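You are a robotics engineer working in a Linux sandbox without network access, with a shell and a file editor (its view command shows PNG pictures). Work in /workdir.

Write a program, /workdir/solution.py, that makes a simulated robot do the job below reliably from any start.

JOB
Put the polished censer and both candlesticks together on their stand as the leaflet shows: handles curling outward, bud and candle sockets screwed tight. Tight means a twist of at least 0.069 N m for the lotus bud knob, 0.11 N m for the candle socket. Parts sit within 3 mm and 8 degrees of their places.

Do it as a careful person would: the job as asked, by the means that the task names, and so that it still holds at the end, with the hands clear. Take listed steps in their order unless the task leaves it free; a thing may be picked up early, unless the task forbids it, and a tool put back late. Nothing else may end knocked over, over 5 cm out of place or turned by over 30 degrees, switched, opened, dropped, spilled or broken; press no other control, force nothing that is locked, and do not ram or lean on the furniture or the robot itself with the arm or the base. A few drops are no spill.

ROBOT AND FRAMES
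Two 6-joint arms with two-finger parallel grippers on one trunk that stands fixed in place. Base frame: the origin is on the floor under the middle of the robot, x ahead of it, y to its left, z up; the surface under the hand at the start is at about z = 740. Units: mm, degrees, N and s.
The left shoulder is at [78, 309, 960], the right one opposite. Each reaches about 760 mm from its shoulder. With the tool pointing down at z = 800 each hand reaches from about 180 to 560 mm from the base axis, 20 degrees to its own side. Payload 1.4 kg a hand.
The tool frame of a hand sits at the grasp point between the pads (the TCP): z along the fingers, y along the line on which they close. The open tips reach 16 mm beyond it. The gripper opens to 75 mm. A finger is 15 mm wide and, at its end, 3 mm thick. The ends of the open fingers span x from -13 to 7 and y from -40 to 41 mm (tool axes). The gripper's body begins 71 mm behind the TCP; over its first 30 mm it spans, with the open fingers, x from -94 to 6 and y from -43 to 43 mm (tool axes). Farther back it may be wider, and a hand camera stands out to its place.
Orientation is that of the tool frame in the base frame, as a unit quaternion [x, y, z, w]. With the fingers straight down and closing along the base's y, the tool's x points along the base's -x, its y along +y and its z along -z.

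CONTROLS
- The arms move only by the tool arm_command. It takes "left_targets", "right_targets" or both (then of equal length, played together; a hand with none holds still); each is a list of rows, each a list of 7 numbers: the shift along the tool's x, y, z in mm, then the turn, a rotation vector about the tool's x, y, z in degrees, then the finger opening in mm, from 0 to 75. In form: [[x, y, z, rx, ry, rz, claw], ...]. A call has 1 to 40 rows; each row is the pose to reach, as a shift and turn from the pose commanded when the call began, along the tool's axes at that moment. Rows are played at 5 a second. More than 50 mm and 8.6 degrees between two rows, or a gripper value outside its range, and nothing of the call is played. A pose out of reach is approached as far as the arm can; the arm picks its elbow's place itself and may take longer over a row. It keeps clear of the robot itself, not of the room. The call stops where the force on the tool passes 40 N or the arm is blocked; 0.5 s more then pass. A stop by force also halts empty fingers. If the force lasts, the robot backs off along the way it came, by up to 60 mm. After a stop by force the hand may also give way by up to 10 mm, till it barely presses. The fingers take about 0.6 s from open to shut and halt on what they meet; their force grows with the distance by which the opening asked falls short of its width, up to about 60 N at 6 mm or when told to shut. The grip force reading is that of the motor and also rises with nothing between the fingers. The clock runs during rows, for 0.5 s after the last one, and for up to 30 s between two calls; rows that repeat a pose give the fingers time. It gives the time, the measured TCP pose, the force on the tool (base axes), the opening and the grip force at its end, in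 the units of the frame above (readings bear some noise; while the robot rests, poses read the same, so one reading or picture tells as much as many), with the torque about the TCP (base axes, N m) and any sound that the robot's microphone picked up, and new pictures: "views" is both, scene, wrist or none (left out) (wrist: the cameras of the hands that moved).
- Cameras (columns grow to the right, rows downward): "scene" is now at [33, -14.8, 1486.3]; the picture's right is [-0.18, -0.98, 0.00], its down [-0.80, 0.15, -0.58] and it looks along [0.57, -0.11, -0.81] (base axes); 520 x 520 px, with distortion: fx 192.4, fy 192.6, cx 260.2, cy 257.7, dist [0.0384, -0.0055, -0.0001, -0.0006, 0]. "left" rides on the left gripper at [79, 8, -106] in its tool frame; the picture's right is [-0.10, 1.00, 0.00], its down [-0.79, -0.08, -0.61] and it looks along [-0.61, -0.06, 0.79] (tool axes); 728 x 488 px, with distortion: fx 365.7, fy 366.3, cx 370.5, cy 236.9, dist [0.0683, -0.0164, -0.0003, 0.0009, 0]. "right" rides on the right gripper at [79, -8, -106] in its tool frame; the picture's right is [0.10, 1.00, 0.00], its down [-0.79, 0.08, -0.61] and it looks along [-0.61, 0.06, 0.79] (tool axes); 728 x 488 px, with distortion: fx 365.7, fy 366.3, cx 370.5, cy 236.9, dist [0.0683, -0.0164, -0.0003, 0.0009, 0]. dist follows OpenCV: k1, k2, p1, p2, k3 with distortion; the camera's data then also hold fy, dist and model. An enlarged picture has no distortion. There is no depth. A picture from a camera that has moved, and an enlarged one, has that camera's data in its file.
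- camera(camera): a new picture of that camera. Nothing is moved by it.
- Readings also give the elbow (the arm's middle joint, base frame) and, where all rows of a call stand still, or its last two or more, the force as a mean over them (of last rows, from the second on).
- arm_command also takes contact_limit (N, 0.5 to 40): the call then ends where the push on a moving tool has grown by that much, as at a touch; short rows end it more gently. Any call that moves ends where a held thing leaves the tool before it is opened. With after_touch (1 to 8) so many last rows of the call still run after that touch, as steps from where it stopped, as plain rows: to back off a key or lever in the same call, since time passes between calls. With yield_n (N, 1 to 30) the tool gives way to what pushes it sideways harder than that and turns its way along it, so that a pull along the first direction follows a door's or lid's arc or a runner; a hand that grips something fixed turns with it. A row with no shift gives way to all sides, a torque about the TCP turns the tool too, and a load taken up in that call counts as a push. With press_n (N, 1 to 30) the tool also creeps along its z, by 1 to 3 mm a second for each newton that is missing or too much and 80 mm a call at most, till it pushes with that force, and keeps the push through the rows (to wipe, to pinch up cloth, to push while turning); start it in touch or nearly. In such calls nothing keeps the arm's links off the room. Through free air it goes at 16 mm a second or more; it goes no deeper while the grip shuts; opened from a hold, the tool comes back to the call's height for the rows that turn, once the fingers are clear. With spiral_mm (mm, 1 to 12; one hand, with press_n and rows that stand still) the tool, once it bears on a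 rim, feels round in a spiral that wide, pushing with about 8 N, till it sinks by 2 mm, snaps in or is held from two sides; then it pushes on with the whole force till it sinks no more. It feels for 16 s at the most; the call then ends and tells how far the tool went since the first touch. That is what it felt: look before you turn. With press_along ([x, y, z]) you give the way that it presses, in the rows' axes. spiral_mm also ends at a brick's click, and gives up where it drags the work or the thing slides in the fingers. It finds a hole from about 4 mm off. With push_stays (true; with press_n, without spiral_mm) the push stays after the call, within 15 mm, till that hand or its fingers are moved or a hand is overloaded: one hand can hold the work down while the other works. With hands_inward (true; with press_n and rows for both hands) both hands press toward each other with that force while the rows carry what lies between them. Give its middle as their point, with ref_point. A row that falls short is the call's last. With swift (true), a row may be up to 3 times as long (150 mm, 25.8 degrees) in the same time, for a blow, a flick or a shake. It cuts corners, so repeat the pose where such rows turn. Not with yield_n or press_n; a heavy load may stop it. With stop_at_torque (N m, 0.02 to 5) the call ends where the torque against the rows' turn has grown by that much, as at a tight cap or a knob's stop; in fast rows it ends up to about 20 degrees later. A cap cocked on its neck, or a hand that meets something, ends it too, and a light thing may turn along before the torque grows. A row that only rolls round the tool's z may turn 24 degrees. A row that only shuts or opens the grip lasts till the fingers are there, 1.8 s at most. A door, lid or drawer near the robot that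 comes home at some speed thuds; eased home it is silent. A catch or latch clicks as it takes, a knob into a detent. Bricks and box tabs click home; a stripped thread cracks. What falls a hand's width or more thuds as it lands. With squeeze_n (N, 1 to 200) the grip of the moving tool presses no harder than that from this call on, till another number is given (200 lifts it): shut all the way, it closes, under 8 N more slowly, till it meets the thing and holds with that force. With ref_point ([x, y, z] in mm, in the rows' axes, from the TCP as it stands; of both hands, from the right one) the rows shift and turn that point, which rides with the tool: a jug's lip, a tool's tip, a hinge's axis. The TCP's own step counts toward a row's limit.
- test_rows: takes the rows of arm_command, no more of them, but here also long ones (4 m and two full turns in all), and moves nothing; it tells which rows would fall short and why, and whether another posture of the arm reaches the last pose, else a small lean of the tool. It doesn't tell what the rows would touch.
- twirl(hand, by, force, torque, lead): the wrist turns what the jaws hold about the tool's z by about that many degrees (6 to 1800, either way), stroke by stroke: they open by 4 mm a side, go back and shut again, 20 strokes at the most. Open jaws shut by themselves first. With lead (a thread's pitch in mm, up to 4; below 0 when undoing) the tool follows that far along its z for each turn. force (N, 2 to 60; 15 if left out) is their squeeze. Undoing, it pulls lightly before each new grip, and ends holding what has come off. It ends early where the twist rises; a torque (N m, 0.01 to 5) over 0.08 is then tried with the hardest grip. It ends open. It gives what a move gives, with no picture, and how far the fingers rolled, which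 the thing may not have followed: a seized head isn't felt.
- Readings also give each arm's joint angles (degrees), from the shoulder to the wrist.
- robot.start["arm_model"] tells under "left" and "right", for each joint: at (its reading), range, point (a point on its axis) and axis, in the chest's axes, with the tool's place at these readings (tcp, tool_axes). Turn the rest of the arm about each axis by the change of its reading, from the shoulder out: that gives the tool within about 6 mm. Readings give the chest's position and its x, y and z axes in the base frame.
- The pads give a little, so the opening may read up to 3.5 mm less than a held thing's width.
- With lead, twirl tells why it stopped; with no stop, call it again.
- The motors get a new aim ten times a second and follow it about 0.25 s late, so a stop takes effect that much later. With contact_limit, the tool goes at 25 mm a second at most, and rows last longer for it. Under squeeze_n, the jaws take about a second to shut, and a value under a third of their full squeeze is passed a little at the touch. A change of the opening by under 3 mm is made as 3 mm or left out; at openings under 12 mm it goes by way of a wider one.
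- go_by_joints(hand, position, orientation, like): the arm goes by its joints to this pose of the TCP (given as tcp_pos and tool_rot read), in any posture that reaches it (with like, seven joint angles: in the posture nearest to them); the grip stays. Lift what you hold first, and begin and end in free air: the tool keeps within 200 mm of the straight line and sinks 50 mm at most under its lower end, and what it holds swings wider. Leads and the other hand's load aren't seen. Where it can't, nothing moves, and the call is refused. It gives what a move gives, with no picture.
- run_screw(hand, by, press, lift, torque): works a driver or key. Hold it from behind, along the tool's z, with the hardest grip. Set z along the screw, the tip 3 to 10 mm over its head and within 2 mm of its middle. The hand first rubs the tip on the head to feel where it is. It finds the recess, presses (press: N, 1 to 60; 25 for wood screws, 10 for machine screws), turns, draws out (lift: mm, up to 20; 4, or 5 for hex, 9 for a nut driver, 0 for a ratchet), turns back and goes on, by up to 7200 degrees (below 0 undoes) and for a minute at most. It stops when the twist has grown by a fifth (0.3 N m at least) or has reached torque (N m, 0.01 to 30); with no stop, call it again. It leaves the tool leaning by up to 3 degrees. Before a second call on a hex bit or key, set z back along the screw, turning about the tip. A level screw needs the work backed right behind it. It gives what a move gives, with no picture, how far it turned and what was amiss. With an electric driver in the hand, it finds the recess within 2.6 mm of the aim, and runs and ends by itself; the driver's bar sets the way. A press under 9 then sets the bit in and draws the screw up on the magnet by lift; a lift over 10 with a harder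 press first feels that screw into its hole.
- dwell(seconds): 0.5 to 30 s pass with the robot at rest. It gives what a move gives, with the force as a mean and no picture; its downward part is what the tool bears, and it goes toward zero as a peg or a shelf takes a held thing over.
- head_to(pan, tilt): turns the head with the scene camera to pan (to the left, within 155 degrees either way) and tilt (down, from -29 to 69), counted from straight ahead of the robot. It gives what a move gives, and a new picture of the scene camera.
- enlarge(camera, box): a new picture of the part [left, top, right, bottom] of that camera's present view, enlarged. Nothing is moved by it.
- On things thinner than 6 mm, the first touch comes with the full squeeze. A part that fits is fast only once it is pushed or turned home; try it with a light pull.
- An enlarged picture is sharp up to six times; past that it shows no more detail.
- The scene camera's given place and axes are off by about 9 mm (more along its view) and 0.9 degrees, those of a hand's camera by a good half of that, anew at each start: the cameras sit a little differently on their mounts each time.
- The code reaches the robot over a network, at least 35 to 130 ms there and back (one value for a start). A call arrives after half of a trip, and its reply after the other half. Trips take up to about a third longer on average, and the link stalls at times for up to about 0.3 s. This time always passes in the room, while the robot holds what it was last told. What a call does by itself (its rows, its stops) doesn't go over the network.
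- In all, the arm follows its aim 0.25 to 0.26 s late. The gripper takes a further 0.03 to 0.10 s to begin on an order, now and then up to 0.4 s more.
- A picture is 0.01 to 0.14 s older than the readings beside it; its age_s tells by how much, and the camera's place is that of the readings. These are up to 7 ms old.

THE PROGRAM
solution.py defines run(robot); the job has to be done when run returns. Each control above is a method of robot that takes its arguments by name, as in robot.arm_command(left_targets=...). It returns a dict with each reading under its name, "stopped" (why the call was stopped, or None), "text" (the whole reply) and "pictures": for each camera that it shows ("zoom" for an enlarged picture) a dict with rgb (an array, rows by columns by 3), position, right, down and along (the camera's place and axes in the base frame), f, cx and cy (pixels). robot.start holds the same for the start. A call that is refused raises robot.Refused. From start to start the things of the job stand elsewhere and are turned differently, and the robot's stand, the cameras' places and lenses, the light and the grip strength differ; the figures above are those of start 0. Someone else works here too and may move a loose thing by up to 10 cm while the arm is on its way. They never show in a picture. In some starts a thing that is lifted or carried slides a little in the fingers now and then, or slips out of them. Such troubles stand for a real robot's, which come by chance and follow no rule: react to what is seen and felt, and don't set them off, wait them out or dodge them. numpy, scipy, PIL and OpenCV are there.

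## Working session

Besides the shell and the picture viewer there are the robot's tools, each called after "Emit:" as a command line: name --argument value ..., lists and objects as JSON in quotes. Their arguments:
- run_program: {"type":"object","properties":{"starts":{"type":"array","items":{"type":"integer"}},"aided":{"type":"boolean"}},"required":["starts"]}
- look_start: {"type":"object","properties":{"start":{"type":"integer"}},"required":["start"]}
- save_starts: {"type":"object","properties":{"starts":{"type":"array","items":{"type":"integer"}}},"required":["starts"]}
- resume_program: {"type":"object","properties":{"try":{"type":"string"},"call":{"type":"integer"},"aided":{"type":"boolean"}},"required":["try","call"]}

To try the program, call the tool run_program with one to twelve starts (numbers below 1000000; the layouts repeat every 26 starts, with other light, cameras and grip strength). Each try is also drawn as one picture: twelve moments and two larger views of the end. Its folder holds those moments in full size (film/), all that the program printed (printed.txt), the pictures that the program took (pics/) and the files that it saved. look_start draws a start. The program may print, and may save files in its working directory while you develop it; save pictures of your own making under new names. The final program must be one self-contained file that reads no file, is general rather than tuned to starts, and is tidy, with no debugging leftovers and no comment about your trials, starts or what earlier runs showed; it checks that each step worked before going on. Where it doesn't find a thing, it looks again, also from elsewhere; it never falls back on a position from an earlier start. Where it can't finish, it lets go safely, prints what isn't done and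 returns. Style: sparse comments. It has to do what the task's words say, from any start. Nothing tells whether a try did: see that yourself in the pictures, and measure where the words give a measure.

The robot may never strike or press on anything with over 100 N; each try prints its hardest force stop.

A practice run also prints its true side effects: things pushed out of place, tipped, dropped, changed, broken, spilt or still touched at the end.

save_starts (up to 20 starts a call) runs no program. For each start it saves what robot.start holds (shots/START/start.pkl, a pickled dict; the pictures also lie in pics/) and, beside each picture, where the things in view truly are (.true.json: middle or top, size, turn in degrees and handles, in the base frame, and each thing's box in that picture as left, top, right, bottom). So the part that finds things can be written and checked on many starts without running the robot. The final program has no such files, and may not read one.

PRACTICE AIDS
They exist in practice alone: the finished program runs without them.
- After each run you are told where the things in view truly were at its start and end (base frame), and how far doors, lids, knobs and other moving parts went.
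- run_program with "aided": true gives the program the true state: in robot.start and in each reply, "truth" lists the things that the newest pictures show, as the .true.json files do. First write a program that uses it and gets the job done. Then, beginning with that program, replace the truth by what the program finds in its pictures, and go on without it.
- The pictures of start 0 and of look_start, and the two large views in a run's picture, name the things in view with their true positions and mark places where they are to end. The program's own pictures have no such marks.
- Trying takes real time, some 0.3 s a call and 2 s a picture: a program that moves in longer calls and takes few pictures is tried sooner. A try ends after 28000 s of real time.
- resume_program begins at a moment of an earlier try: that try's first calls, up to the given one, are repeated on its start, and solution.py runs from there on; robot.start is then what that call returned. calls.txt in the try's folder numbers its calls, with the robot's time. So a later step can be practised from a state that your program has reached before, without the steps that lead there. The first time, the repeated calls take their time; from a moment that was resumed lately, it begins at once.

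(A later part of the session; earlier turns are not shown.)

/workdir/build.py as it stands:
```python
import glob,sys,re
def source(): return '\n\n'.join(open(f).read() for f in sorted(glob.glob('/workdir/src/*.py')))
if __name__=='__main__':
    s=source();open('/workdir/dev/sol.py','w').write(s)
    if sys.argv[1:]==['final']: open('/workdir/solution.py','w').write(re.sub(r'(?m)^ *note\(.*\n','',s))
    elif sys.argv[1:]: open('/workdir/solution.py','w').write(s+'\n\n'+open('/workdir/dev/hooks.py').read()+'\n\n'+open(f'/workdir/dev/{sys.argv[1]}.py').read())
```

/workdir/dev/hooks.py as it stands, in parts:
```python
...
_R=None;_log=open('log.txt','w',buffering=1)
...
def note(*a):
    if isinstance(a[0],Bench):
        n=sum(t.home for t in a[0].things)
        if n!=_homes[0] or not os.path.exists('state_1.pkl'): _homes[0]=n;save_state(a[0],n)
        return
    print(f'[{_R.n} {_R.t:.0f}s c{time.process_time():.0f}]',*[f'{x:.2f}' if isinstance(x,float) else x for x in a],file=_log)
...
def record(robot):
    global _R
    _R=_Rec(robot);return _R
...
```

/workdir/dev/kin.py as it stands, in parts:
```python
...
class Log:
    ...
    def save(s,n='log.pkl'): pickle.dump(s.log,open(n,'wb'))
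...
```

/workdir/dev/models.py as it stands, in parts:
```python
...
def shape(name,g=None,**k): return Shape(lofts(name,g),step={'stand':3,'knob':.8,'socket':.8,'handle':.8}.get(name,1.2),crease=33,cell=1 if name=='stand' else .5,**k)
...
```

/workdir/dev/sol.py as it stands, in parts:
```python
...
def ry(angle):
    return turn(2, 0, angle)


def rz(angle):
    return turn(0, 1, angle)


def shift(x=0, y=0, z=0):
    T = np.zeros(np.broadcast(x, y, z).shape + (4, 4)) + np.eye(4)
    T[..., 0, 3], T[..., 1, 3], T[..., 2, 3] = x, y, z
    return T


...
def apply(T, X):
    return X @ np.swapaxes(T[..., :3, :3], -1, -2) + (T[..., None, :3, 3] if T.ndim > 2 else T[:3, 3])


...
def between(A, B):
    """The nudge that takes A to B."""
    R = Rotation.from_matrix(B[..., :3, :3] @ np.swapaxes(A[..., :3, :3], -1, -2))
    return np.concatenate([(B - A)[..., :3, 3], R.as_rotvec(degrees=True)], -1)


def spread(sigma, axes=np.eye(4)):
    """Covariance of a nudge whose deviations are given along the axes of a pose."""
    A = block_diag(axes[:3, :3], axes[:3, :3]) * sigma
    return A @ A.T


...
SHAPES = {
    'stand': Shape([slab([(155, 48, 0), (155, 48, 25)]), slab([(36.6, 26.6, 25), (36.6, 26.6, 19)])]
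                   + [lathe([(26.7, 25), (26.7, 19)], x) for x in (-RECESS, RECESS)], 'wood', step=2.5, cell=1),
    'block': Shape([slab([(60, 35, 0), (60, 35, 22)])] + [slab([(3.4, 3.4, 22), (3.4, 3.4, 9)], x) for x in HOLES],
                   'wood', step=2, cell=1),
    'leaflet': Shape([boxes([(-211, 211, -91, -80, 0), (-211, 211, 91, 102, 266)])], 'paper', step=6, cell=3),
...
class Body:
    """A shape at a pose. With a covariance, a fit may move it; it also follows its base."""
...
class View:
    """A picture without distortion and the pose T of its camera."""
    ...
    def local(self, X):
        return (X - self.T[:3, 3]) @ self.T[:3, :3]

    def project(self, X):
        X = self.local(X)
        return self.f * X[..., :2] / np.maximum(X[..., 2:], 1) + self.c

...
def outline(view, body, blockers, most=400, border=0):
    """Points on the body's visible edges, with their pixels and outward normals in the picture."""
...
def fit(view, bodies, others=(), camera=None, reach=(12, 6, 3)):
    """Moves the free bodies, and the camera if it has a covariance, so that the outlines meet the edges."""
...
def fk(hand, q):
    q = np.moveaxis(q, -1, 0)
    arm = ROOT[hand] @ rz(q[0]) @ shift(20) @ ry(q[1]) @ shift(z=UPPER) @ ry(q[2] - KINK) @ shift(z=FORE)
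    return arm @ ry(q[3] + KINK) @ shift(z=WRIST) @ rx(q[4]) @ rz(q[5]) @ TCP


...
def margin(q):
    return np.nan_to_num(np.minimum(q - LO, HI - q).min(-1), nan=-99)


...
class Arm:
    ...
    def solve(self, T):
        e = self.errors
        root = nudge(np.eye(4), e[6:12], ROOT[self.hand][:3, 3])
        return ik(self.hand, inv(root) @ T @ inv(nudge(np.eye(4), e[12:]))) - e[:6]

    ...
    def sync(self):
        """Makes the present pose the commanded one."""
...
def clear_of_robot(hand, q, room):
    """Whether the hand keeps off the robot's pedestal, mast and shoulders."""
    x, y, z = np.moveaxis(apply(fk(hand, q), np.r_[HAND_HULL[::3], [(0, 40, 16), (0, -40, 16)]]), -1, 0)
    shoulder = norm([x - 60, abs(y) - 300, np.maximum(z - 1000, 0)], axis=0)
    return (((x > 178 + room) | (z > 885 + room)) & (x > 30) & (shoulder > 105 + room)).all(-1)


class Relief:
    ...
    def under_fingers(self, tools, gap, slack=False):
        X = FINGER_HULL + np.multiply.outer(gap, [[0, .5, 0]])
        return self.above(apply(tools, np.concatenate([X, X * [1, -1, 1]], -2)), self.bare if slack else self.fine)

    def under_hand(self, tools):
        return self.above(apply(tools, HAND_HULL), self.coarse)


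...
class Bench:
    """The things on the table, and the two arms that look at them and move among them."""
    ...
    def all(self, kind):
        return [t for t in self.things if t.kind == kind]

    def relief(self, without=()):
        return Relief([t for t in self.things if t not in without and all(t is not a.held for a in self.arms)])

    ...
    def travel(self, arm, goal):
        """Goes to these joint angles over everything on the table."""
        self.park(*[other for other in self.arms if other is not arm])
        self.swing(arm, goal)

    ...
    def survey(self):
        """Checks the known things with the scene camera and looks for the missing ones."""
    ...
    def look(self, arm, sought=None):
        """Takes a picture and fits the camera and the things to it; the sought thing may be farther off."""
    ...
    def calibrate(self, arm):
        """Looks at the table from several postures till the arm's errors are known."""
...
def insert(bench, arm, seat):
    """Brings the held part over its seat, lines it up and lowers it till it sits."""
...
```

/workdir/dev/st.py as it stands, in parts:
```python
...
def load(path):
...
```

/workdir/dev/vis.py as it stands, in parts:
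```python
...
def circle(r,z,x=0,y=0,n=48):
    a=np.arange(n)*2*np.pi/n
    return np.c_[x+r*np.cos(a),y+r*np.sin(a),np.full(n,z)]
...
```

View /workdir/v/a.png

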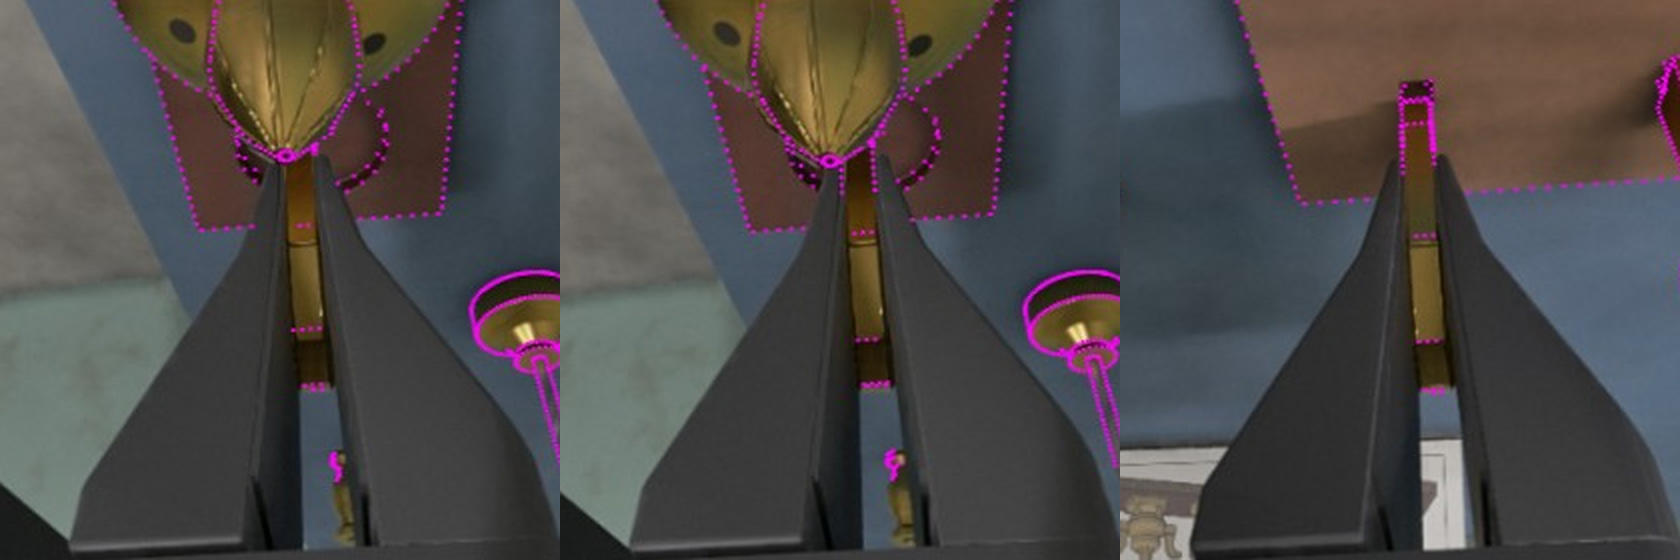

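```bash
cd /workdir; grep -E 'fits|held|picked|bring|TROUBLE' runs/037_start11/log.txt | cut -c1-150 | sed -n 1,48p; grep -v -E ' look | fits |regrip|held|over|entry|twist' runs/037_start12/log.txt | cut -c1-150 | awk '/^\[793/{p=1} p' | sed -n 1,75p
```

```text
[43 56s c12] bring plinth right 0.63 [307.67  37.82 751.06] False
[54 71s c13] picked plinth [ 0.65  0.88  0.69 -0.38  0.34 -0.16] 47.60 48
[56 72s c13] fits 624.88 0.67 [-0.4 -0.1 -0.3  0.5 -0.5 -0. ] 622.90 0.66 [-0.4 -0.1 -0.4  0.6 -0.5 -0. ]
[56 72s c13] held plinth  gap 47.6 err(tool axes) [ 0.1  1.1 -0.7] tilt 1 0
[59 76s c14] fits 629.07 0.67 [-0.4 -0.1 -0.2  0.5 -0.5 -0.1] 631.80 0.67 [-0.5 -0.1 -0.2  0.7 -0.6 -0.1]
[59 76s c14] held plinth  gap 47.6 err(tool axes) [0.  2.  0.7] tilt 1 1
[61 78s c14] fits 658.10 0.69 [-0.7 -0.1 -0.   0.5 -0.6 -0.1] 660.74 0.69 [-0.8 -0.1  0.1  0.5 -0.7 -0.1]
[61 78s c14] held plinth  gap 47.6 err(tool axes) [0.  1.7 0.8] tilt 1 1
[70 88s c14] fits 652.06 0.68 [-0.7 -0.   0.1  0.4 -0.7 -0.1] 654.43 0.68 [-0.9 -0.   0.2  0.4 -0.8 -0.1]
[70 88s c14] held plinth  gap 47.6 err(tool axes) [ 0.9  1.9 -0.4] tilt 1 1
[74 92s c15] fits 634.31 0.67 [-0.6 -0.1 -0.2  0.5 -0.7 -0.1] 655.66 0.68 [-0.6 -0.1 -0.1  0.6 -0.8 -0.1]
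[74 92s c15] held plinth  gap 47.6 err(tool axes) [0.5 1.6 0. ] tilt 0 1
[81 100s c15] bring bowl right 2.61 [ 672.06 -357.14  774.42] False
[92 115s c16] picked bowl [ 2.58 -0.96  2.24  0.34 -0.46  0.27] 52.80 54
[94 117s c16] fits 552.38 0.60 [-1.6 -0.5 -0.3  0.4 -0.1 -0.1] 553.39 0.60 [-1.6 -0.5 -0.2  0.4 -0.1 -0.1]
[94 117s c16] held bowl  gap 52.8 err(tool axes) None tilt 1 1
[97 123s c16] fits 570.78 0.61 [-1.5 -0.3 -0.2  0.4  0.1  0.2] 570.20 0.61 [-1.6 -0.3 -0.   0.4  0.2  0.2]
[97 123s c16] held bowl  gap 52.8 err(tool axes) [-0.3  0.6 -0.2] tilt 0 0
[99 125s c17] fits 599.29 0.62 [-1.4 -0.7 -0.4  0.7  0.1  0.2] 595.56 0.62 [-1.5 -0.7 -0.3  0.7  0.1  0.2]
[99 125s c17] held bowl  gap 52.8 err(tool axes) [-0.2  0.6  0.2] tilt 1 1
[103 129s c17] fits 566.49 0.60 [-1.5 -0.5 -0.3  0.6  0.1  0.2] 557.20 0.60 [-1.5 -0.5 -0.2  0.6  0.2  0.2]
[103 129s c17] held bowl  gap 52.8 err(tool axes) [ 0.4  0.6 -0.7] tilt 1 2
[106 133s c18] fits 535.59 0.59 [-1.3 -0.5 -0.3  0.5  0.3  0.2] 540.55 0.59 [-1.6 -0.3  0.   0.4  0.2  0.2]
[106 133s c18] held bowl  gap 52.8 err(tool axes) [ 1.3  0.8 -0.1] tilt 0 1
[113 141s c19] bring lid right 0.08 [ 305.45 -109.94  758.32] False
[122 154s c20] picked lid [-0.32 -1.24 -0.43 -0.35  0.44  0.01] 54.20 56
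[124 155s c20] fits 274.62 0.75 [-0.3  0.  -0.3  0.1 -0.1 -0. ] 275.32 0.75 [-0.3  0.  -0.4  0.1 -0.1 -0. ]
[124 155s c20] held lid  gap 54.2 err(tool axes) [1.  1.6 0. ] tilt 0 0
[127 160s c21] fits 254.92 0.72 [ 0.   0.2 -0.   0.1  0.8 -0.1] 255.54 0.72 [ 0.1  0.1 -0.1  0.2  0.9 -0.1]
[127 160s c21] held lid  gap 54.2 err(tool axes) [-0.4  0.5  1. ] tilt 0 0
[129 163s c21] fits 254.05 0.72 [ 0.1  0.2 -0.2  0.1  0.7 -0. ] 252.03 0.72 [ 0.3  0.2 -0.3  0.   0.9 -0.1]
[129 163s c21] held lid  gap 54.2 err(tool axes) [0.2 0.1 0.5] tilt 1 1
[144 180s c22] fits 232.94 0.68 [ 0.   0.2 -0.1 -0.   0.7 -0. ] 233.84 0.69 [ 0.2  0.2 -0.2 -0.   0.9 -0. ]
[144 180s c22] held lid  gap 54.2 err(tool axes) [0.2 0.9 0.2] tilt 1 1
[148 184s c23] fits 257.71 0.72 [ 0.1  0.2 -0.1  0.1  0.7 -0.1] 258.63 0.73 [ 0.2  0.2 -0.3  0.1  0.8 -0.1]
[148 184s c23] held lid  gap 54.2 err(tool axes) [0.1 0.  1.1] tilt 1 1
[154 191s c23] fits 170.69 0.58 [ 0.1  0.2 -0.2 -0.1  0.7 -0. ] 171.26 0.58 [ 0.4  0.2 -0.4 -0.1  1.  -0.1]
[154 191s c23] held lid  gap 54.2 err(tool axes) [0.5 0.7 1.4] tilt 1 0
[161 199s c62] TROUBLE no bud is within reach [([522.0, 0.0, 750.0], 161.0, 90)]
[174 238s c101] TROUBLE no bud is within reach [([522.0, 0.0, 750.0], 161.0, 90)]
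[185 272s c141] TROUBLE no bud is within reach [([522.0, 0.0, 750.0], 161.0, 90)]
[196 305s c181] TROUBLE no bud is within reach [([522.0, 0.0, 750.0], 161.0, 90)]
[207 338s c221] TROUBLE no bud is within reach [([522.0, 0.0, 750.0], 161.0, 90)]
[218 371s c261] TROUBLE no bud is within reach [([522.0, 0.0, 750.0], 161.0, 90)]
[229 404s c301] TROUBLE no bud is within reach [([522.0, 0.0, 750.0], 161.0, 90)]
[240 437s c340] TROUBLE no bud is within reach [([522.0, 0.0, 750.0], 161.0, 90)]
[793 1129s c125] picked handle [0.44 1.81 1.03 0.44 0.34 0.12] 5.60 6
[867 1217s c132] seated [-0.21 -1.06  4.44  0.59 -0.01  0.11]
[874 1226s c132] DONE handle 0.55 0.51 [([537.0, 326.0, 779.0], -6.0, 0), ([370.0, 74.0, 847.0], -97.0, 19)]
[874 1226s c132] STATE 6
[874 1226s c132] bring handle left 1.87 [536.09 331.79 778.53] False
[882 1239s c132] picked handle [-0.77  0.4  -0.19  0.38  0.54  1.42] 5.60 6
[970 1342s c138] seated [ 0.57 -1.06  5.53  0.2   0.54  0.19]
[977 1351s c139] DONE handle 0.56 0.94 [([383.0, 189.0, 843.0], 83.0, 0), ([372.0, 72.0, 845.0], -96.0, 25)]
[977 1351s c139] STATE 7
[977 1351s c139] bring foot right 0.34 [ 444.11 -121.56  794.74] False
[988 1371s c140] picked foot [-0.78 -0.33 -0.57 -0.43  0.59  0.12] 5.00 6
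[1012 1399s c142] seated [-0.37 -0.21  0.06 -0.05  0.05 -0.11]
[1016 1405s c142] DONE foot 0.79 0.73 [([366.0, 20.0, 812.0], -32.0, 0), ([764.0, -292.0, 794.0], -78.0, 0)]
[1016 1405s c142] STATE 8
[1016 1405s c143] bring foot right 14.23 [ 759.26 -288.61  794.47] True
[1030 1427s c144] picked foot [-0.23  1.51 -1.8   0.11 -0.38  0.33] 5.60 6
[1039 1441s c144] set down [-0.29  0.62  0.38  0.06 -0.    0.04] 0 11.03 [ 360. -120.  740.]
[1042 1447s c145] bring foot left 0.62 [ 359.71 -119.35  794.25] False
[1059 1476s c145] picked foot [ 0.76  0.54 -0.3   0.81  0.05  0.3 ] 5.30 6
[1087 1512s c148] seated [ 0.73  0.21  0.14  0.2  -0.06  0.05]
[1091 1518s c148] DONE foot 0.79 0.77 [([366.0, 20.0, 812.0], -32.0, 0), ([390.0, 250.0, 812.0], -10.0, 0)]
[1091 1518s c148] STATE 9
[1091 1518s c148] bring stem right 0.04 [ 335.79 -281.55  767.57] False
[1105 1538s c149] picked stem [-0.31  1.16  0.61  0.21  0.22 -0.12] 21.70 24
[1132 1576s c152] seated [-0.9  -0.21 -0.62 -0.26  0.4  -0.1 ]
[1136 1581s c152] DONE stem 0.71 0.35 [([559.0, 164.0, 767.0], -21.0, 0), ([366.0, 20.0, 819.0], -149.0, 0)]
[1136 1581s c152] STATE 10
[1136 1581s c152] bring stem left 0.38 [555.22 169.13 767.42] False
[1146 1600s c153] picked stem [-0.21 -0.85 -0.21 -0.24  0.51 -0.15] 23.20 24
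[1164 1627s c155] seated [-1.54  0.43 -0.02  0.03  0.8   0.24]
[1168 1632s c156] DONE stem 0.70 0.46 [([389.0, 250.0, 819.0], -5.0, 0), ([366.0, 20.0, 819.0], -149.0, 0)]
[1168 1632s c156] STATE 11
[1168 1632s c156] bring dish right 0.02 [ 435.12 -412.29  746.39] False
[1181 1650s c156] picked dish [-0.07 -0.81  0.83  0.06  0.56 -0.09] 54.90 56
[1210 1688s c159] seated [-0.48 -0.03  0.26 -0.14  0.11 -0.01]
[1214 1692s c160] DONE dish 0.80 0.43 [([510.0, 117.0, 746.0], 3.0, 0), ([366.0, 20.0, 853.0], -13.0, 0)]
[1214 1692s c160] STATE 12
[1214 1692s c160] bring dish left 0.30 [507.63 121.52 746.48] False
[1225 1712s c160] picked dish [-0.26  0.42 -1.21  0.24  0.53  0.07] 54.20 56
[1249 1743s c163] seated [ 0.29 -0.03 -0.62  0.19  0.01 -0.16]
[1253 1747s c163] DONE dish 0.78 0.57 [([389.0, 249.0, 853.0], 72.0, 0), ([366.0, 20.0, 853.0], -13.0, 0)]
[1253 1747s c163] STATE 13
[1253 1747s c170] bring socket left 10.40 [367.9  373.04 751.6 ] True
[1262 1766s c171] picked socket [-0.44 -0.38 -0.58 -0.21  0.81 -0.46] 22.00 22.00
[1271 1780s c171] set down [-4.51 -4.62  0.49 -1.52  1.75  0.16] 1 9.19 [360. 390. 740.]
[1274 1784s c171] bring socket left 0.09 [355.37 386.47 755.  ] False
[1285 1798s c172] picked socket [-0.22 -0.06 -1.61 -0.31  0.07 -0.17] 21.10 22.00
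[1367 1970s c175] DONE socket 0.72 0.25 [([367.0, 22.0, 872.0], 95.0, 0), ([529.0, -159.0, 751.0], -53.0, 87)]
[1367 1970s c175] STATE 14
[1367 1970s c178] bring socket right 11.81 [ 524.57 -156.19  750.95] True
[1381 1999s c179] picked socket [-0.7  -0.46 -0.5   0.19  0.56 -0.24] 22.30 22.00
[1390 2013s c180] set down [-1.09 -1.61  0.12 -0.46  0.51 -0.15] 5 8.47 [360. -90. 740.]
[1393 2018s c180] bring socket left 0.15 [357.14 -92.69 755.  ] False
[1407 2041s c180] picked socket [-0.61  0.06  0.28  0.35  0.22 -0.19] 20.80 22.00
[1484 2206s c184] DONE socket 0.63 0.12 [([367.0, 22.0, 872.0], 95.0, 0), ([391.0, 249.0, 872.0], -62.0, 0)]
[1495 2214s c185] inspect handle 318 0.18 -0.02 0.22 [-0.1  0.  -1.2 -0.7  0.3  0.1]
[1495 2214s c185] inspect handle 326 0.53 0.79 0.56 [ 0.  -0.  -0.7  0.3 -0.1  0.3]
[1495 2214s c185] inspect foot 343 0.70 0.63 0.74 [-0.   0.1  1.1 -0.6 -0.6  0. ]
[1495 2214s c185] inspect plinth 792 0.49 0.65 0.71 [ 0.2 -0.3  1.2  0.8  1.4  0.2]
[1495 2214s c185] inspect stem 178 0.42 0.06 0.68 [ 0.1 -0.2 -2.   0.7  0.4 -0. ]
[1495 2214s c185] inspect bowl 695 0.52 0.41 0.57 [ 0.  -0.  -0.1  0.5 -0.7 -0. ]
[1495 2214s c185] inspect bud 119 0.28 0.37 0.29 [-0.   0.  -0.4  0.  -0.1 -0. ]
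[1495 2214s c185] inspect socket 318 0.53 0.26 0.67 [ 0.   0.   0.9 -0.8 -0.1 -0. ]
[1495 2214s c185] inspect foot 331 0.83 0.70 0.87 [ 0.   0.  -0.1  0.2 -0.7  0. ]
[1495 2214s c186] inspect dish 794 0.59 0.62 0.72 [ 0.   0.2  0.8 -0.4  0.5  0. ]
[1495 2214s c186] inspect socket 313 0.61 0.14 0.70 [ 0.   0.1  0.8 -0.6 -0.1 -0. ]
[1495 2214s c186] inspect lid 373 0.38 0.40 0.69 [ 0.1 -0.3 -1.8  1.5  0.2 -0. ]
[1495 2214s c186] inspect stem 153 0.62 0.00 0.74 [-0.   0.2 -0.7 -0.6 -0.6  0. ]
[1495 2214s c186] inspect dish 740 0.82 0.69 0.81 [ 0.1 -0.1 -0.2 -0.2 -0.3  0. ]
[1495 2214s c187] survey gone [('handle', np.float64(0.18), np.float64(-0.02))] new ['hand'] missing []
[1495 2214s c187] TROUBLE no handle is within reach [([384.0, 190.0, 843.0], 83.0, 0), ([339.0, 74.0, 768.0], 135.0, 90)]
[1506 2220s c188] inspect handle 326 0.52 0.78 0.57 [ 0.  -0.  -0.7  0.4 -0.2  0.4]
[1506 2220s c188] inspect foot 342 0.66 0.64 0.72 [-0.   0.1  1.4 -0.6 -0.5  0. ]
[1506 2220s c188] inspect plinth 777 0.51 0.71 0.72 [ 0.2 -0.3  1.3  0.8  1.5  0.2]
[1506 2220s c188] inspect stem 179 0.45 0.04 0.71 [ 0.1 -0.2 -1.8  0.7  0.4 -0. ]
```

```bash
cd /workdir; awk -F'[][ ]' '$2>=790 && $2<=978' runs/037_start12/log.txt | grep -E 'held|over|entry|seated' | cut -c1-120 | awk 'NR%1==0' | sed -e 's/ gap [0-9.]* err(tool axes)//' | awk '{printf "%s%s", $0, (/held/?"  ":"\n")}' | cut -c1-170 | head -70
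```

```text
[795 1130s c125] held handle  [1.2 1.  1. ] tilt 1 1  [798 1137s c126] held handle SLID [-1.3 -0.8  2.1] tilt 8 0  [800 1140s c126] held handle  [-0.6 -0.3  1.6] tilt 0 7
[807 1148s c127] held handle SLID [ 2.   0.1 -0.6] tilt 11 8  [807 1148s c127] over [  1.2   -2.58   5.93 -11.35   1.45  -0.29]
[817 1160s c128] held handle  [ 1.9 -0.1 -1.1] tilt 4 5  [817 1160s c128] over [ 1.37 -1.22  5.4  -2.89 -3.37 -0.06]
[820 1164s c128] entry [ 0.45  1.04 -0.97 -1.71 -2.75 -0.11]
[821 1164s c128] held handle  [ 2.2 -0.6 -0.2] tilt 3 5  [821 1164s c128] entry [ 1.26  1.29 -0.53 -2.19 -2.95  0.03]
[825 1168s c128] held handle  [ 1.7  0.1 -0.5] tilt 1 4  [825 1168s c128] over [0.54 0.11 5.44 0.21 0.33 0.33]
[835 1179s c129] held handle  [ 2.4 -0.5 -0.8] tilt 1 4  [835 1179s c129] over [ 0.13 -2.46  5.52 -0.04  0.34  0.13]
[844 1189s c129] held handle  [ 2.  -0.4 -0.8] tilt 1 4  [844 1189s c129] over [ 1.47 -0.79  5.47  0.    0.06  0.25]
[849 1196s c129] entry [-0.15 -0.01 -0.82  0.56  0.82  0.2 ]
[850 1196s c130] held handle SLID [ 8.2 -0.8 -0.8] tilt 13 4  [850 1196s c130] entry [  0.39  -1.43  -2.58 -13.34   1.7    0.8 ]
[854 1201s c130] held handle  [ 7.7 -0.6 -0.2] tilt 1 18  [854 1201s c130] over [ 0.99 -1.24  5.11 -0.13  0.38  1.11]
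[862 1210s c131] held handle  [ 8.2 -0.7 -0.3] tilt 1 18  [862 1210s c131] over [ 1.21 -2.64  5.26  0.19  0.01  0.36]
[863 1212s c131] entry [-2.39 -0.08 -6.44  1.46  1.44  0.29]
[864 1212s c132] held handle  [ 7.4 -0.9 -0.3] tilt 2 19  [864 1212s c132] entry [-0.93 -1.   -6.53  0.67  0.86  0.58]
[867 1217s c132] seated [-0.21 -1.06  4.44  0.59 -0.01  0.11]
[884 1240s c133] held handle  [0.4 0.8 1.4] tilt 2 1  [887 1248s c133] held handle  [-0.7 -0.1  0.7] tilt 1 2  [889 1250s c134] held handle SLID [-1.   0.   1.4] tilt 9 2
[903 1266s c134] held handle  [-1.   0.9  1.3] tilt 3 10  [903 1266s c134] over [ 2.17  0.19  5.49 -0.98 -2.69 -0.52]
[906 1271s c134] entry [-0.23  1.37 -1.15 -0.43 -1.32 -0.47]
[907 1271s c135] held handle  [-1.4  0.3  1.8] tilt 1 11  [907 1271s c135] entry [-0.17  0.48 -0.77 -0.06 -1.64 -0.46]
[911 1275s c135] held handle  [-0.7  1.1  1.9] tilt 0 10  [911 1275s c135] over [-0.69 -0.42  5.09 -0.42  0.02 -0.25]
[914 1278s c135] held handle  [-1.   0.8  2.3] tilt 0 10  [914 1278s c135] over [ 1.78 -0.05  4.82 -0.34 -0.71  0.34]
[925 1292s c135] entry [-0.08  0.27 -1.16 -0.12  0.24  0.4 ]
[926 1292s c136] held handle  [-1.3  0.2  1.9] tilt 1 11  [926 1292s c136] entry [ 0.65 -0.28 -0.75  0.19  0.01  0.28]
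[930 1296s c136] held handle  [-1.1  0.2  1.4] tilt 0 10  [930 1296s c136] over [ 0.72  0.76  4.8  -0.31 -0.06 -0.2 ]
[941 1308s c137] held handle  [-0.6  0.9  2. ] tilt 1 11  [941 1308s c137] over [ 2.35  1.83  4.96 -0.06 -0.57 -0.09]
[952 1322s c137] entry [-0.15  1.98 -0.88  0.03  0.59 -0.05]
[953 1322s c137] held handle  [-1.3  0.3  1.7] tilt 1 11  [953 1322s c137] entry [ 0.28  0.93 -0.52  0.45  0.39 -0.18]
[957 1327s c137] held handle  [-0.9  0.8  1.5] tilt 1 10  [957 1327s c137] over [ 0.   -0.06  5.61 -0.46  0.04  0.08]
[963 1333s c138] held handle  [-1.2  0.6  1.5] tilt 0 10  [963 1333s c138] over [ 1.57 -2.69  5.67 -0.3  -0.59  0.  ]
[966 1338s c138] entry [-1.96 -0.86 -4.78  0.43  1.06  0.04]
[967 1338s c138] held handle  [-1.1  0.4  1.6] tilt 2 11  [967 1338s c138] entry [-1.15 -1.57 -4.67  0.23  0.87  0.09]
[970 1342s c138] seated [ 0.57 -1.06  5.53  0.2   0.54  0.19]
```

View /workdir/runs/037_start14/film.png

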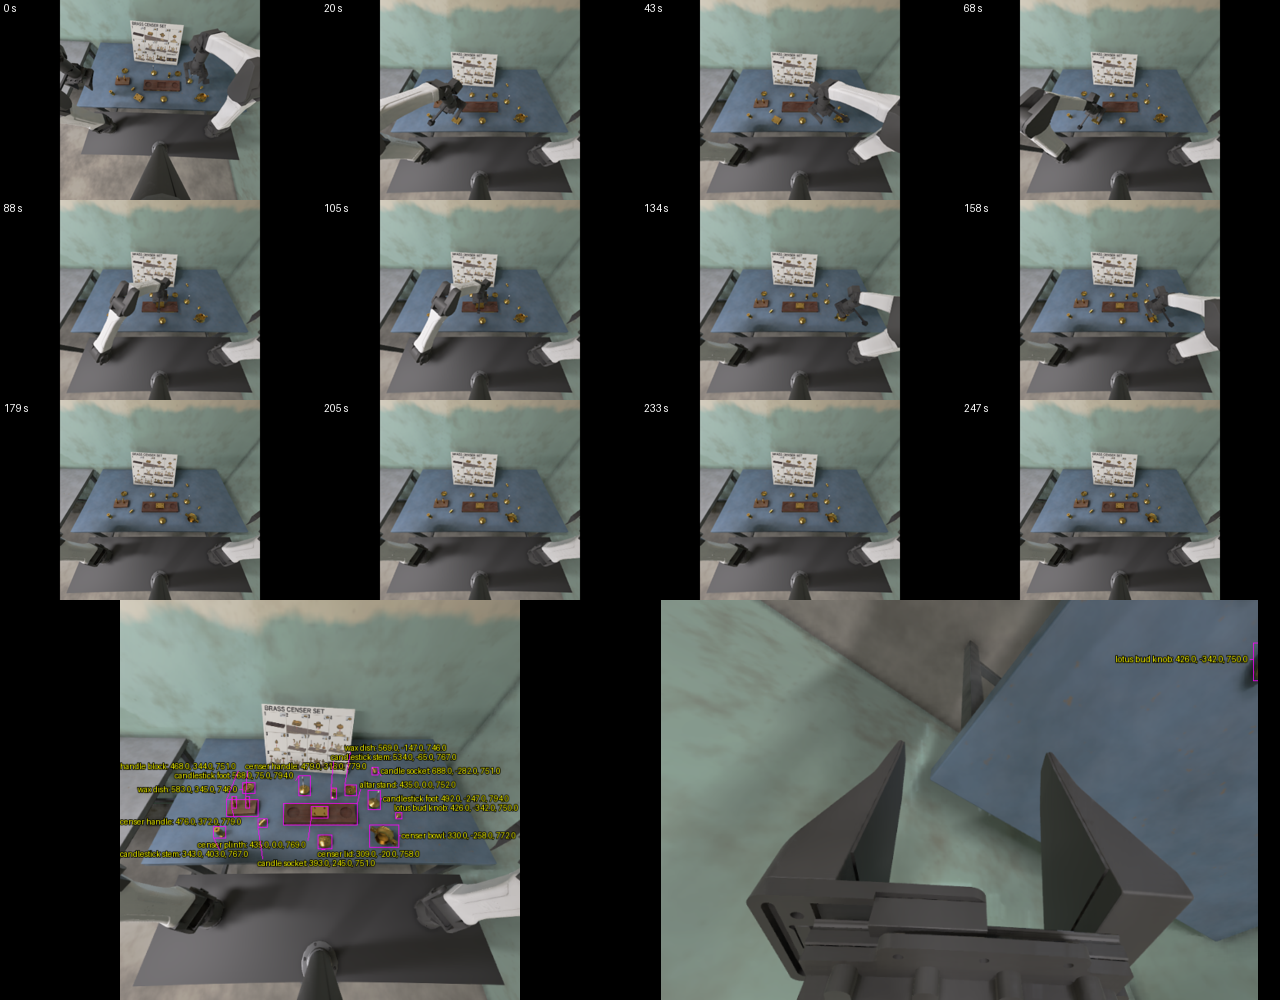

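```bash
cd /workdir; cat > dev/t_slip.py <<'E'
import sys,pickle;sys.path.insert(0,'/workdir/dev')
from sol import *
np.set_printoptions(precision=1,suppress=True,linewidth=200)
def plays(run):
    f=open(f'/workdir/runs/{run}/plays.pkl','rb')
    while True:
        try: yield pickle.load(f)
        except EOFError: return
run,n=sys.argv[1],int(sys.argv[2])
for p in plays(run):
    if n-2<=p['n']<=n+1:
        print(p['n'],p['by'],p['held'],'gap',p['gap'],'from',fk(p['hand'],p['q0'])[:3,3],'to',fk(p['hand'],p['q'])[:3,3])
        if p['n']==n: print(fk(p['hand'],p['aims'])[:,:3,3].T)
E
python dev/t_slip.py 037_start14 103; python dev/t_slip.py 033_start11 297; sed -n 100,106p runs/037_start14/calls.txt | cut -c1-200;  grep -E '^\[10[0-9] ' runs/037_start14/log.txt | grep TEXT; grep -B3 -A6 'left the' runs/033_start11/log.txt | cut -c1-170
```

```text
101 ['follow', 'slide', 'withdraw'] bowl gap 53.2 from [ 317.4 -320.9  817.5] to [ 318.1 -320.4  846.7]
103 ['follow', 'swing', 'travel'] bowl gap 0.0 from [ 318.1 -320.4  846.7] to [ 417.1 -204.   881.6]
[[ 328.1  336.8  352.4  374.9  395.   412.2  426.1  436.4  442.6  444.6  442.1  438.1  435.1  433.9]
 [-318.5 -311.8 -298.2 -274.2 -246.7 -216.1 -182.6 -146.9 -109.3  -70.4  -30.8   -5.     9.    13.9]
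 [ 851.6  854.8  860.3  867.7  873.9  878.9  882.8  885.5  887.   887.5  886.9  886.   885.4  885.1]]
297 ['follow', 'swing', 'travel'] bud gap 0.0 from [ 316.4 -446.4  790.6] to [ 426.  -330.5  858.1]
[[ 322.   322.3  322.6  322.   341.3  365.7  388.3  408.5  426.1  440.6  451.8  459.4  463.2  462.9  458.6  450.   437.2  420.1  406.9  398.9  396. ]
 [-449.4 -449.1 -448.3 -447.1 -429.7 -409.5 -386.  -359.3 -329.8 -298.1 -264.1 -228.3 -191.  -152.8 -114.   -75.2  -36.8    0.7   24.3   36.8   41.2]
 [ 800.7  806.4  817.1  833.8  831.9  838.5  845.   851.5  857.9  864.3  870.5  876.7  882.8  888.7  894.5  900.2  905.7  911.1  914.5  916.3  917. ]]
298 ['rest', 'release', 'let_go'] None gap 0.0 from [ 426.  -330.5  858.1] to [ 426.  -330.5  858.2]
100 132.9 s arm_command
101 134.4 s arm_command
102 134.5 s camera
103 137.7 s arm_command
104 138.4 s go_by_joints
105 139.2 s go_by_joints
106 140.6 s arm_command
[265 392s] look right True d [ 0.1  0.1  0.  -0.   0.  -0. ] dish0.57/0.7 bud0.52/1.0 stem0.79/0.8
[266 394s] picked bud [ 0.41  0.4   0.47 -0.3   0.22 -0.25] 19.70 20.00
[270 398s] look right True d [-0.3 -0.3 -0.3 -0.   0.  -0.1] dish0.64/0.7 stem0.76/0.8
[270 398s] TROUBLE the bud has left the fingers
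[283 406s] survey gone [] new ['bud'] missing []
[283 406s] bring bud right 0.19 [ 329.02 -451.95  755.25] False
[285 411s] look right True d [ 0.  -0.   0.4  0.  -0.1 -0. ] dish0.65/0.7 stem0.79/0.8 bud0.49/1.0
[287 413s] look right True d [0.2 0.5 0.1 0.  0.  0. ] dish0.58/0.8 stem0.77/0.8 bud0.58/1.0
[292 418s] look right True d [ 0.  -0.1 -0.1  0.   0.  -0. ] dish0.59/0.8 stem0.77/0.8 bud0.52/1.0
[293 420s] picked bud [ 0.57  0.12  0.75  0.07  0.54 -0.29] 19.70 20.00
[295 421s] look right True d [-0.4 -0.3 -0.5 -0.1  0.1 -0. ] dish0.65/0.8 stem0.75/0.8
[295 421s] held bud 0.70/1.0 seen 175 gap 19.7 d [ 0.6  -0.01 -1.7  -0.03  3.58 -0.01]
[297 425s] TROUBLE the right arm stopped: stopped in row 10 (right hand): the held thing left the tool; the commanded pose is now the measured one
[310 434s] survey gone [] new ['bud'] missing []
[310 434s] bring bud right 11.50 [ 366.93 -455.04  750.  ] True
[312 443s] look right True d [ 0.1 -0.6 -0.3 -0.1  0.2 -0.2] foot0.75/0.7 dish0.58/0.7 sock0.78/0.9 stem0.72/0.9 bud0.45/1.0
[314 445s] look right True d [ 0.  -0.4 -0.4 -0.1  0.  -0. ] foot0.75/0.8 stem0.60/0.7 dish0.69/0.9 sock0.80/0.9 stem0.82/1.0 bud0.38/0.8
[318 449s] look right True d [-0.2  0.3  0.3  0.   0.   0.1] foot0.75/0.8 stem0.55/0.7 dish0.65/0.9 sock0.85/0.8 stem0.81/1.0 bud0.40/0.6
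[319 451s] picked bud [-0.18 -0.55  0.3   0.14  0.27  0.59] 19.70 20.00
```

```bash
cd /workdir; python - <<'E'
from PIL import Image
import glob
fs=sorted(glob.glob('/workdir/runs/037_start14/pics/*'))
print([f.split('/')[-1] for f in fs if f.endswith('png')][-70:-45])
a=Image.open('/workdir/runs/037_start14/o0123.jpg');b=Image.open('/workdir/runs/037_start14/o0203.jpg')
o=Image.new('RGB',(1456,488));o.paste(a,(0,0));o.paste(b,(728,0));o.save('/workdir/v/a.png')
E
```

```text
['143_right.png', '149_scene.png', '150_zoom.png', '151_zoom.png', '152_zoom.png', '153_zoom.png', '154_zoom.png', '155_zoom.png', '156_zoom.png', '157_zoom.png', '160_right.png', '166_scene.png', '167_zoom.png', '168_zoom.png', '169_zoom.png', '170_zoom.png', '171_zoom.png', '172_zoom.png', '173_zoom.png', '174_zoom.png', '177_right.png', '183_scene.png', '184_zoom.png', '185_zoom.png', '186_zoom.png']
```

View /workdir/v/a.png

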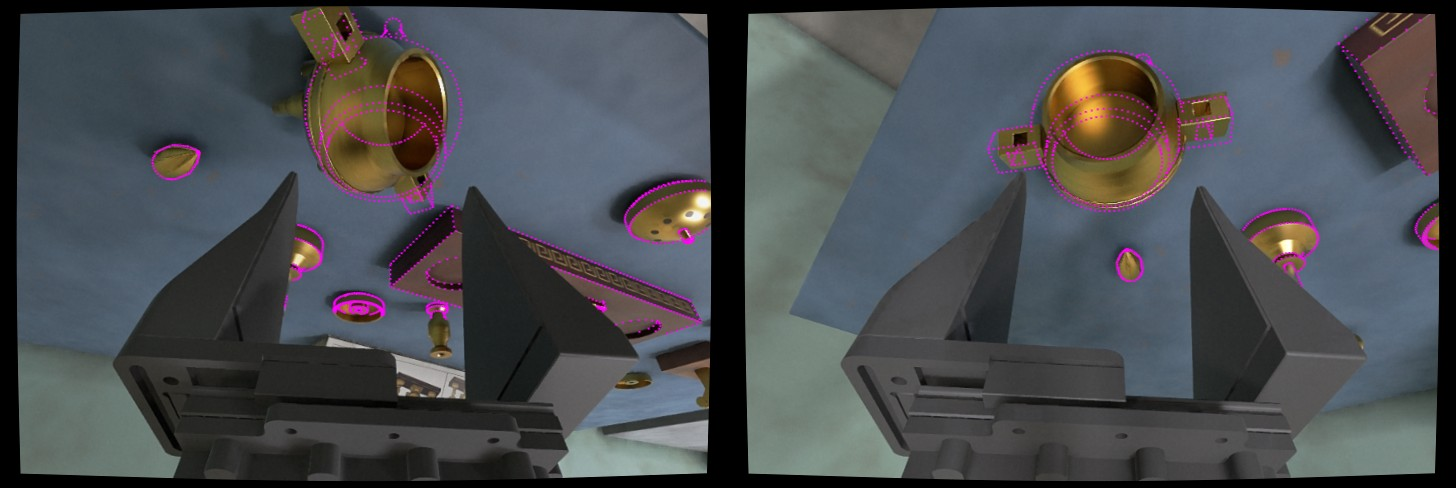

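```bash
cd /workdir
cat > dev/x6.py <<'E'
def run(robot):
    robot=record(robot);b=Bench(robot)
    for a in b.arms:a.sync()
    b.survey();arm=b.arms[0];b.calibrate(arm)
    out=[];rel=b.relief()
    for h in b.all('handle'):
      for head in range(0,360,30):
        for lean,far in ((45,45),(20,35)):
            T=h.T@shift(8,0,38)@rz(head)@ry(180-lean)@shift(0,0,-far)
            q=arm.solve(T)
            if margin(q)>4 and clear_of_robot(arm.hand,q,10) and min(rel.under_fingers(T,75),rel.under_hand(T))>8 and head%90==0 or 0:
                if not margin(q)>4: continue
                b.travel(arm,q);v=b.look(arm)
                u=v.project(apply(h.T,h.shape.corners));c=(u.min(0)+u.max(0))/2;r=max(np.ptp(u,axis=0).max()/2+25,62)
                box=[int(max(c[0]-r,0)),int(max(c[1]-r,0)),int(min(c[0]+r,728)),int(min(c[1]+r,488))]
                p=robot.enlarge(camera=arm.hand,box=box)['pictures']['zoom']
                out.append(dict(pic=p,T=v.T,things=[(t.kind,t.T) for t in b.things],h=h.T,head=head,lean=lean,tool=arm.tool,truth=_R.truth))
                note('view',head,lean,box)
    pickle.dump(out,open('hv.pkl','wb'))
E
python build.py x6
```

```text
(no output)
```

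Emit:
run_program --starts '[14]' --aided true

```text
start 14: the program ran to its end; ended at 92 s after 72 calls; force stops 0; side effects: none; picture: runs/038_start14/film.png
truly, at the start (base frame, mm): altar stand middle [435.0, 0.0, 752.0], turned -90.0 degrees; censer plinth middle [315.0, 187.0, 751.0], turned -118.0 degrees; censer bowl middle [319.0, -317.0, 774.0], turned 103.0 degrees; censer lid middle [309.0, -20.0, 758.0], turned 90.0 degrees; censer handle middle [476.0, 372.0, 779.0], turned 3.0 degrees; candlestick foot middle [568.0, 75.0, 794.0], turned -42.0 degrees; candlestick stem middle [343.0, 403.0, 767.0], turned -77.0 degrees; wax dish middle [583.0, 345.0, 746.0], turned -66.0 degrees; censer handle middle [479.0, 316.0, 779.0], turned 3.0 degrees; candlestick foot middle [492.0, -247.0, 794.0], turned -56.0 degrees; candlestick stem middle [534.0, -65.0, 767.0], turned -85.0 degrees; wax dish middle [569.0, -147.0, 746.0], turned -91.0 degrees; lotus bud knob middle [426.0, -342.0, 750.0], turned -39.0 degrees; candle socket middle [393.0, 245.0, 751.0], turned 142.0 degrees; candle socket middle [688.0, -282.0, 751.0], turned -168.0 degrees; handle block middle [468.0, 344.0, 751.0], turned -87.0 degrees
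truly, at the end (base frame, mm): altar stand middle [435.0, 0.0, 752.0], turned -90.0 degrees; censer plinth middle [315.0, 187.0, 751.0], turned -118.0 degrees; censer bowl middle [319.0, -317.0, 774.0], turned 103.0 degrees; censer lid middle [309.0, -20.0, 758.0], turned 90.0 degrees; censer handle middle [476.0, 372.0, 779.0], turned 3.0 degrees; candlestick foot middle [568.0, 75.0, 794.0], turned -42.0 degrees; candlestick stem middle [343.0, 403.0, 767.0], turned -77.0 degrees; wax dish middle [583.0, 345.0, 746.0], turned -66.0 degrees; censer handle middle [479.0, 316.0, 779.0], turned 3.0 degrees; candlestick foot middle [492.0, -247.0, 794.0], turned -56.0 degrees; candlestick stem middle [534.0, -65.0, 767.0], turned -85.0 degrees; wax dish middle [569.0, -147.0, 746.0], turned -91.0 degrees; lotus bud knob middle [426.0, -342.0, 750.0], turned -39.0 degrees; candle socket middle [393.0, 245.0, 751.0], turned 142.0 degrees; candle socket middle [688.0, -282.0, 751.0], turned -168.0 degrees; handle block middle [468.0, 344.0, 751.0], turned -87.0 degrees
```

```bash
cd /workdir; cat > dev/t_hv.py <<'E'
import sys,pickle;sys.path.insert(0,'/workdir/dev')
from sol import *
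from PIL import Image
np.set_printoptions(precision=2,suppress=True,linewidth=200)
D=pickle.load(open('/workdir/runs/038_start14/hv.pkl','rb'))
ims=[]
for d in D:
    v=View(d['pic'],d['T']);b=Body(SHAPES['handle'],d['h'],spread([1.5,1.5,1.5,1,1,1]))
    others=[Body(SHAPES[k],T) for k,T in d['things'] if k=='block']
    fit(v,[b],others,reach=(20,12,6,4))
    print(d['head'],d['lean'],v.rgb.shape,round(v.f/v.local(b.centre)[2],1),between(d['h'],b.T),round(b.score,2))
    im=v.rgb.copy();l=outline(v,b,[b,*others],1500)
    for p in l.u[::2]: cv2.circle(im,tuple(int(x) for x in np.round(p*16)),20,(255,0,255),-1,cv2.LINE_AA,4)
    ims.append(Image.fromarray(im).resize((480,480)))
o=Image.new('RGB',(480*4,480*((len(ims)+3)//4)))
for i,m in enumerate(ims): o.paste(m,(480*(i%4),480*(i//4)))
o.save('/workdir/v/a.png')
E
python dev/t_hv.py
```

```text
0 45 (485, 728, 3) 5.8 [-0.04  0.05  0.68  0.18 -0.4  -0.58] 0.54
0 20 (485, 728, 3) 6.1 [ 1.14  0.21 -0.5   0.22  0.23 -0.41] 0.61
90 45 (485, 728, 3) 6.1 [ 0.18 -0.81  1.29  0.25 -0.15  0.05] 0.36
90 20 (485, 728, 3) 7.0 [-0.09 -0.95  0.57 -0.1  -0.36 -0.22] 0.38
270 45 (485, 728, 3) 6.4 [ 0.64  0.84  0.11  0.67 -0.22 -0.05] 0.31
270 20 (485, 728, 3) 7.2 [-0.15  0.26  0.79 -0.42  0.38  0.28] 0.37
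0 45 (485, 728, 3) 5.8 [ 0.16  0.35  0.32 -0.27 -0.15  1.54] 0.57
0 20 (485, 728, 3) 6.1 [ 0.02  0.3  -0.92  0.42  0.09 -0.16] 0.55
90 45 (485, 728, 3) 6.1 [-0.59 -0.07  0.94  0.36  0.86  0.13] 0.28
90 20 (485, 728, 3) 6.9 [-0.24 -0.78  1.1   0.56  0.04 -0.25] 0.4
270 20 (485, 728, 3) 7.3 [-0.04  1.18  1.08 -0.15  0.17 -0.65] 0.37
```

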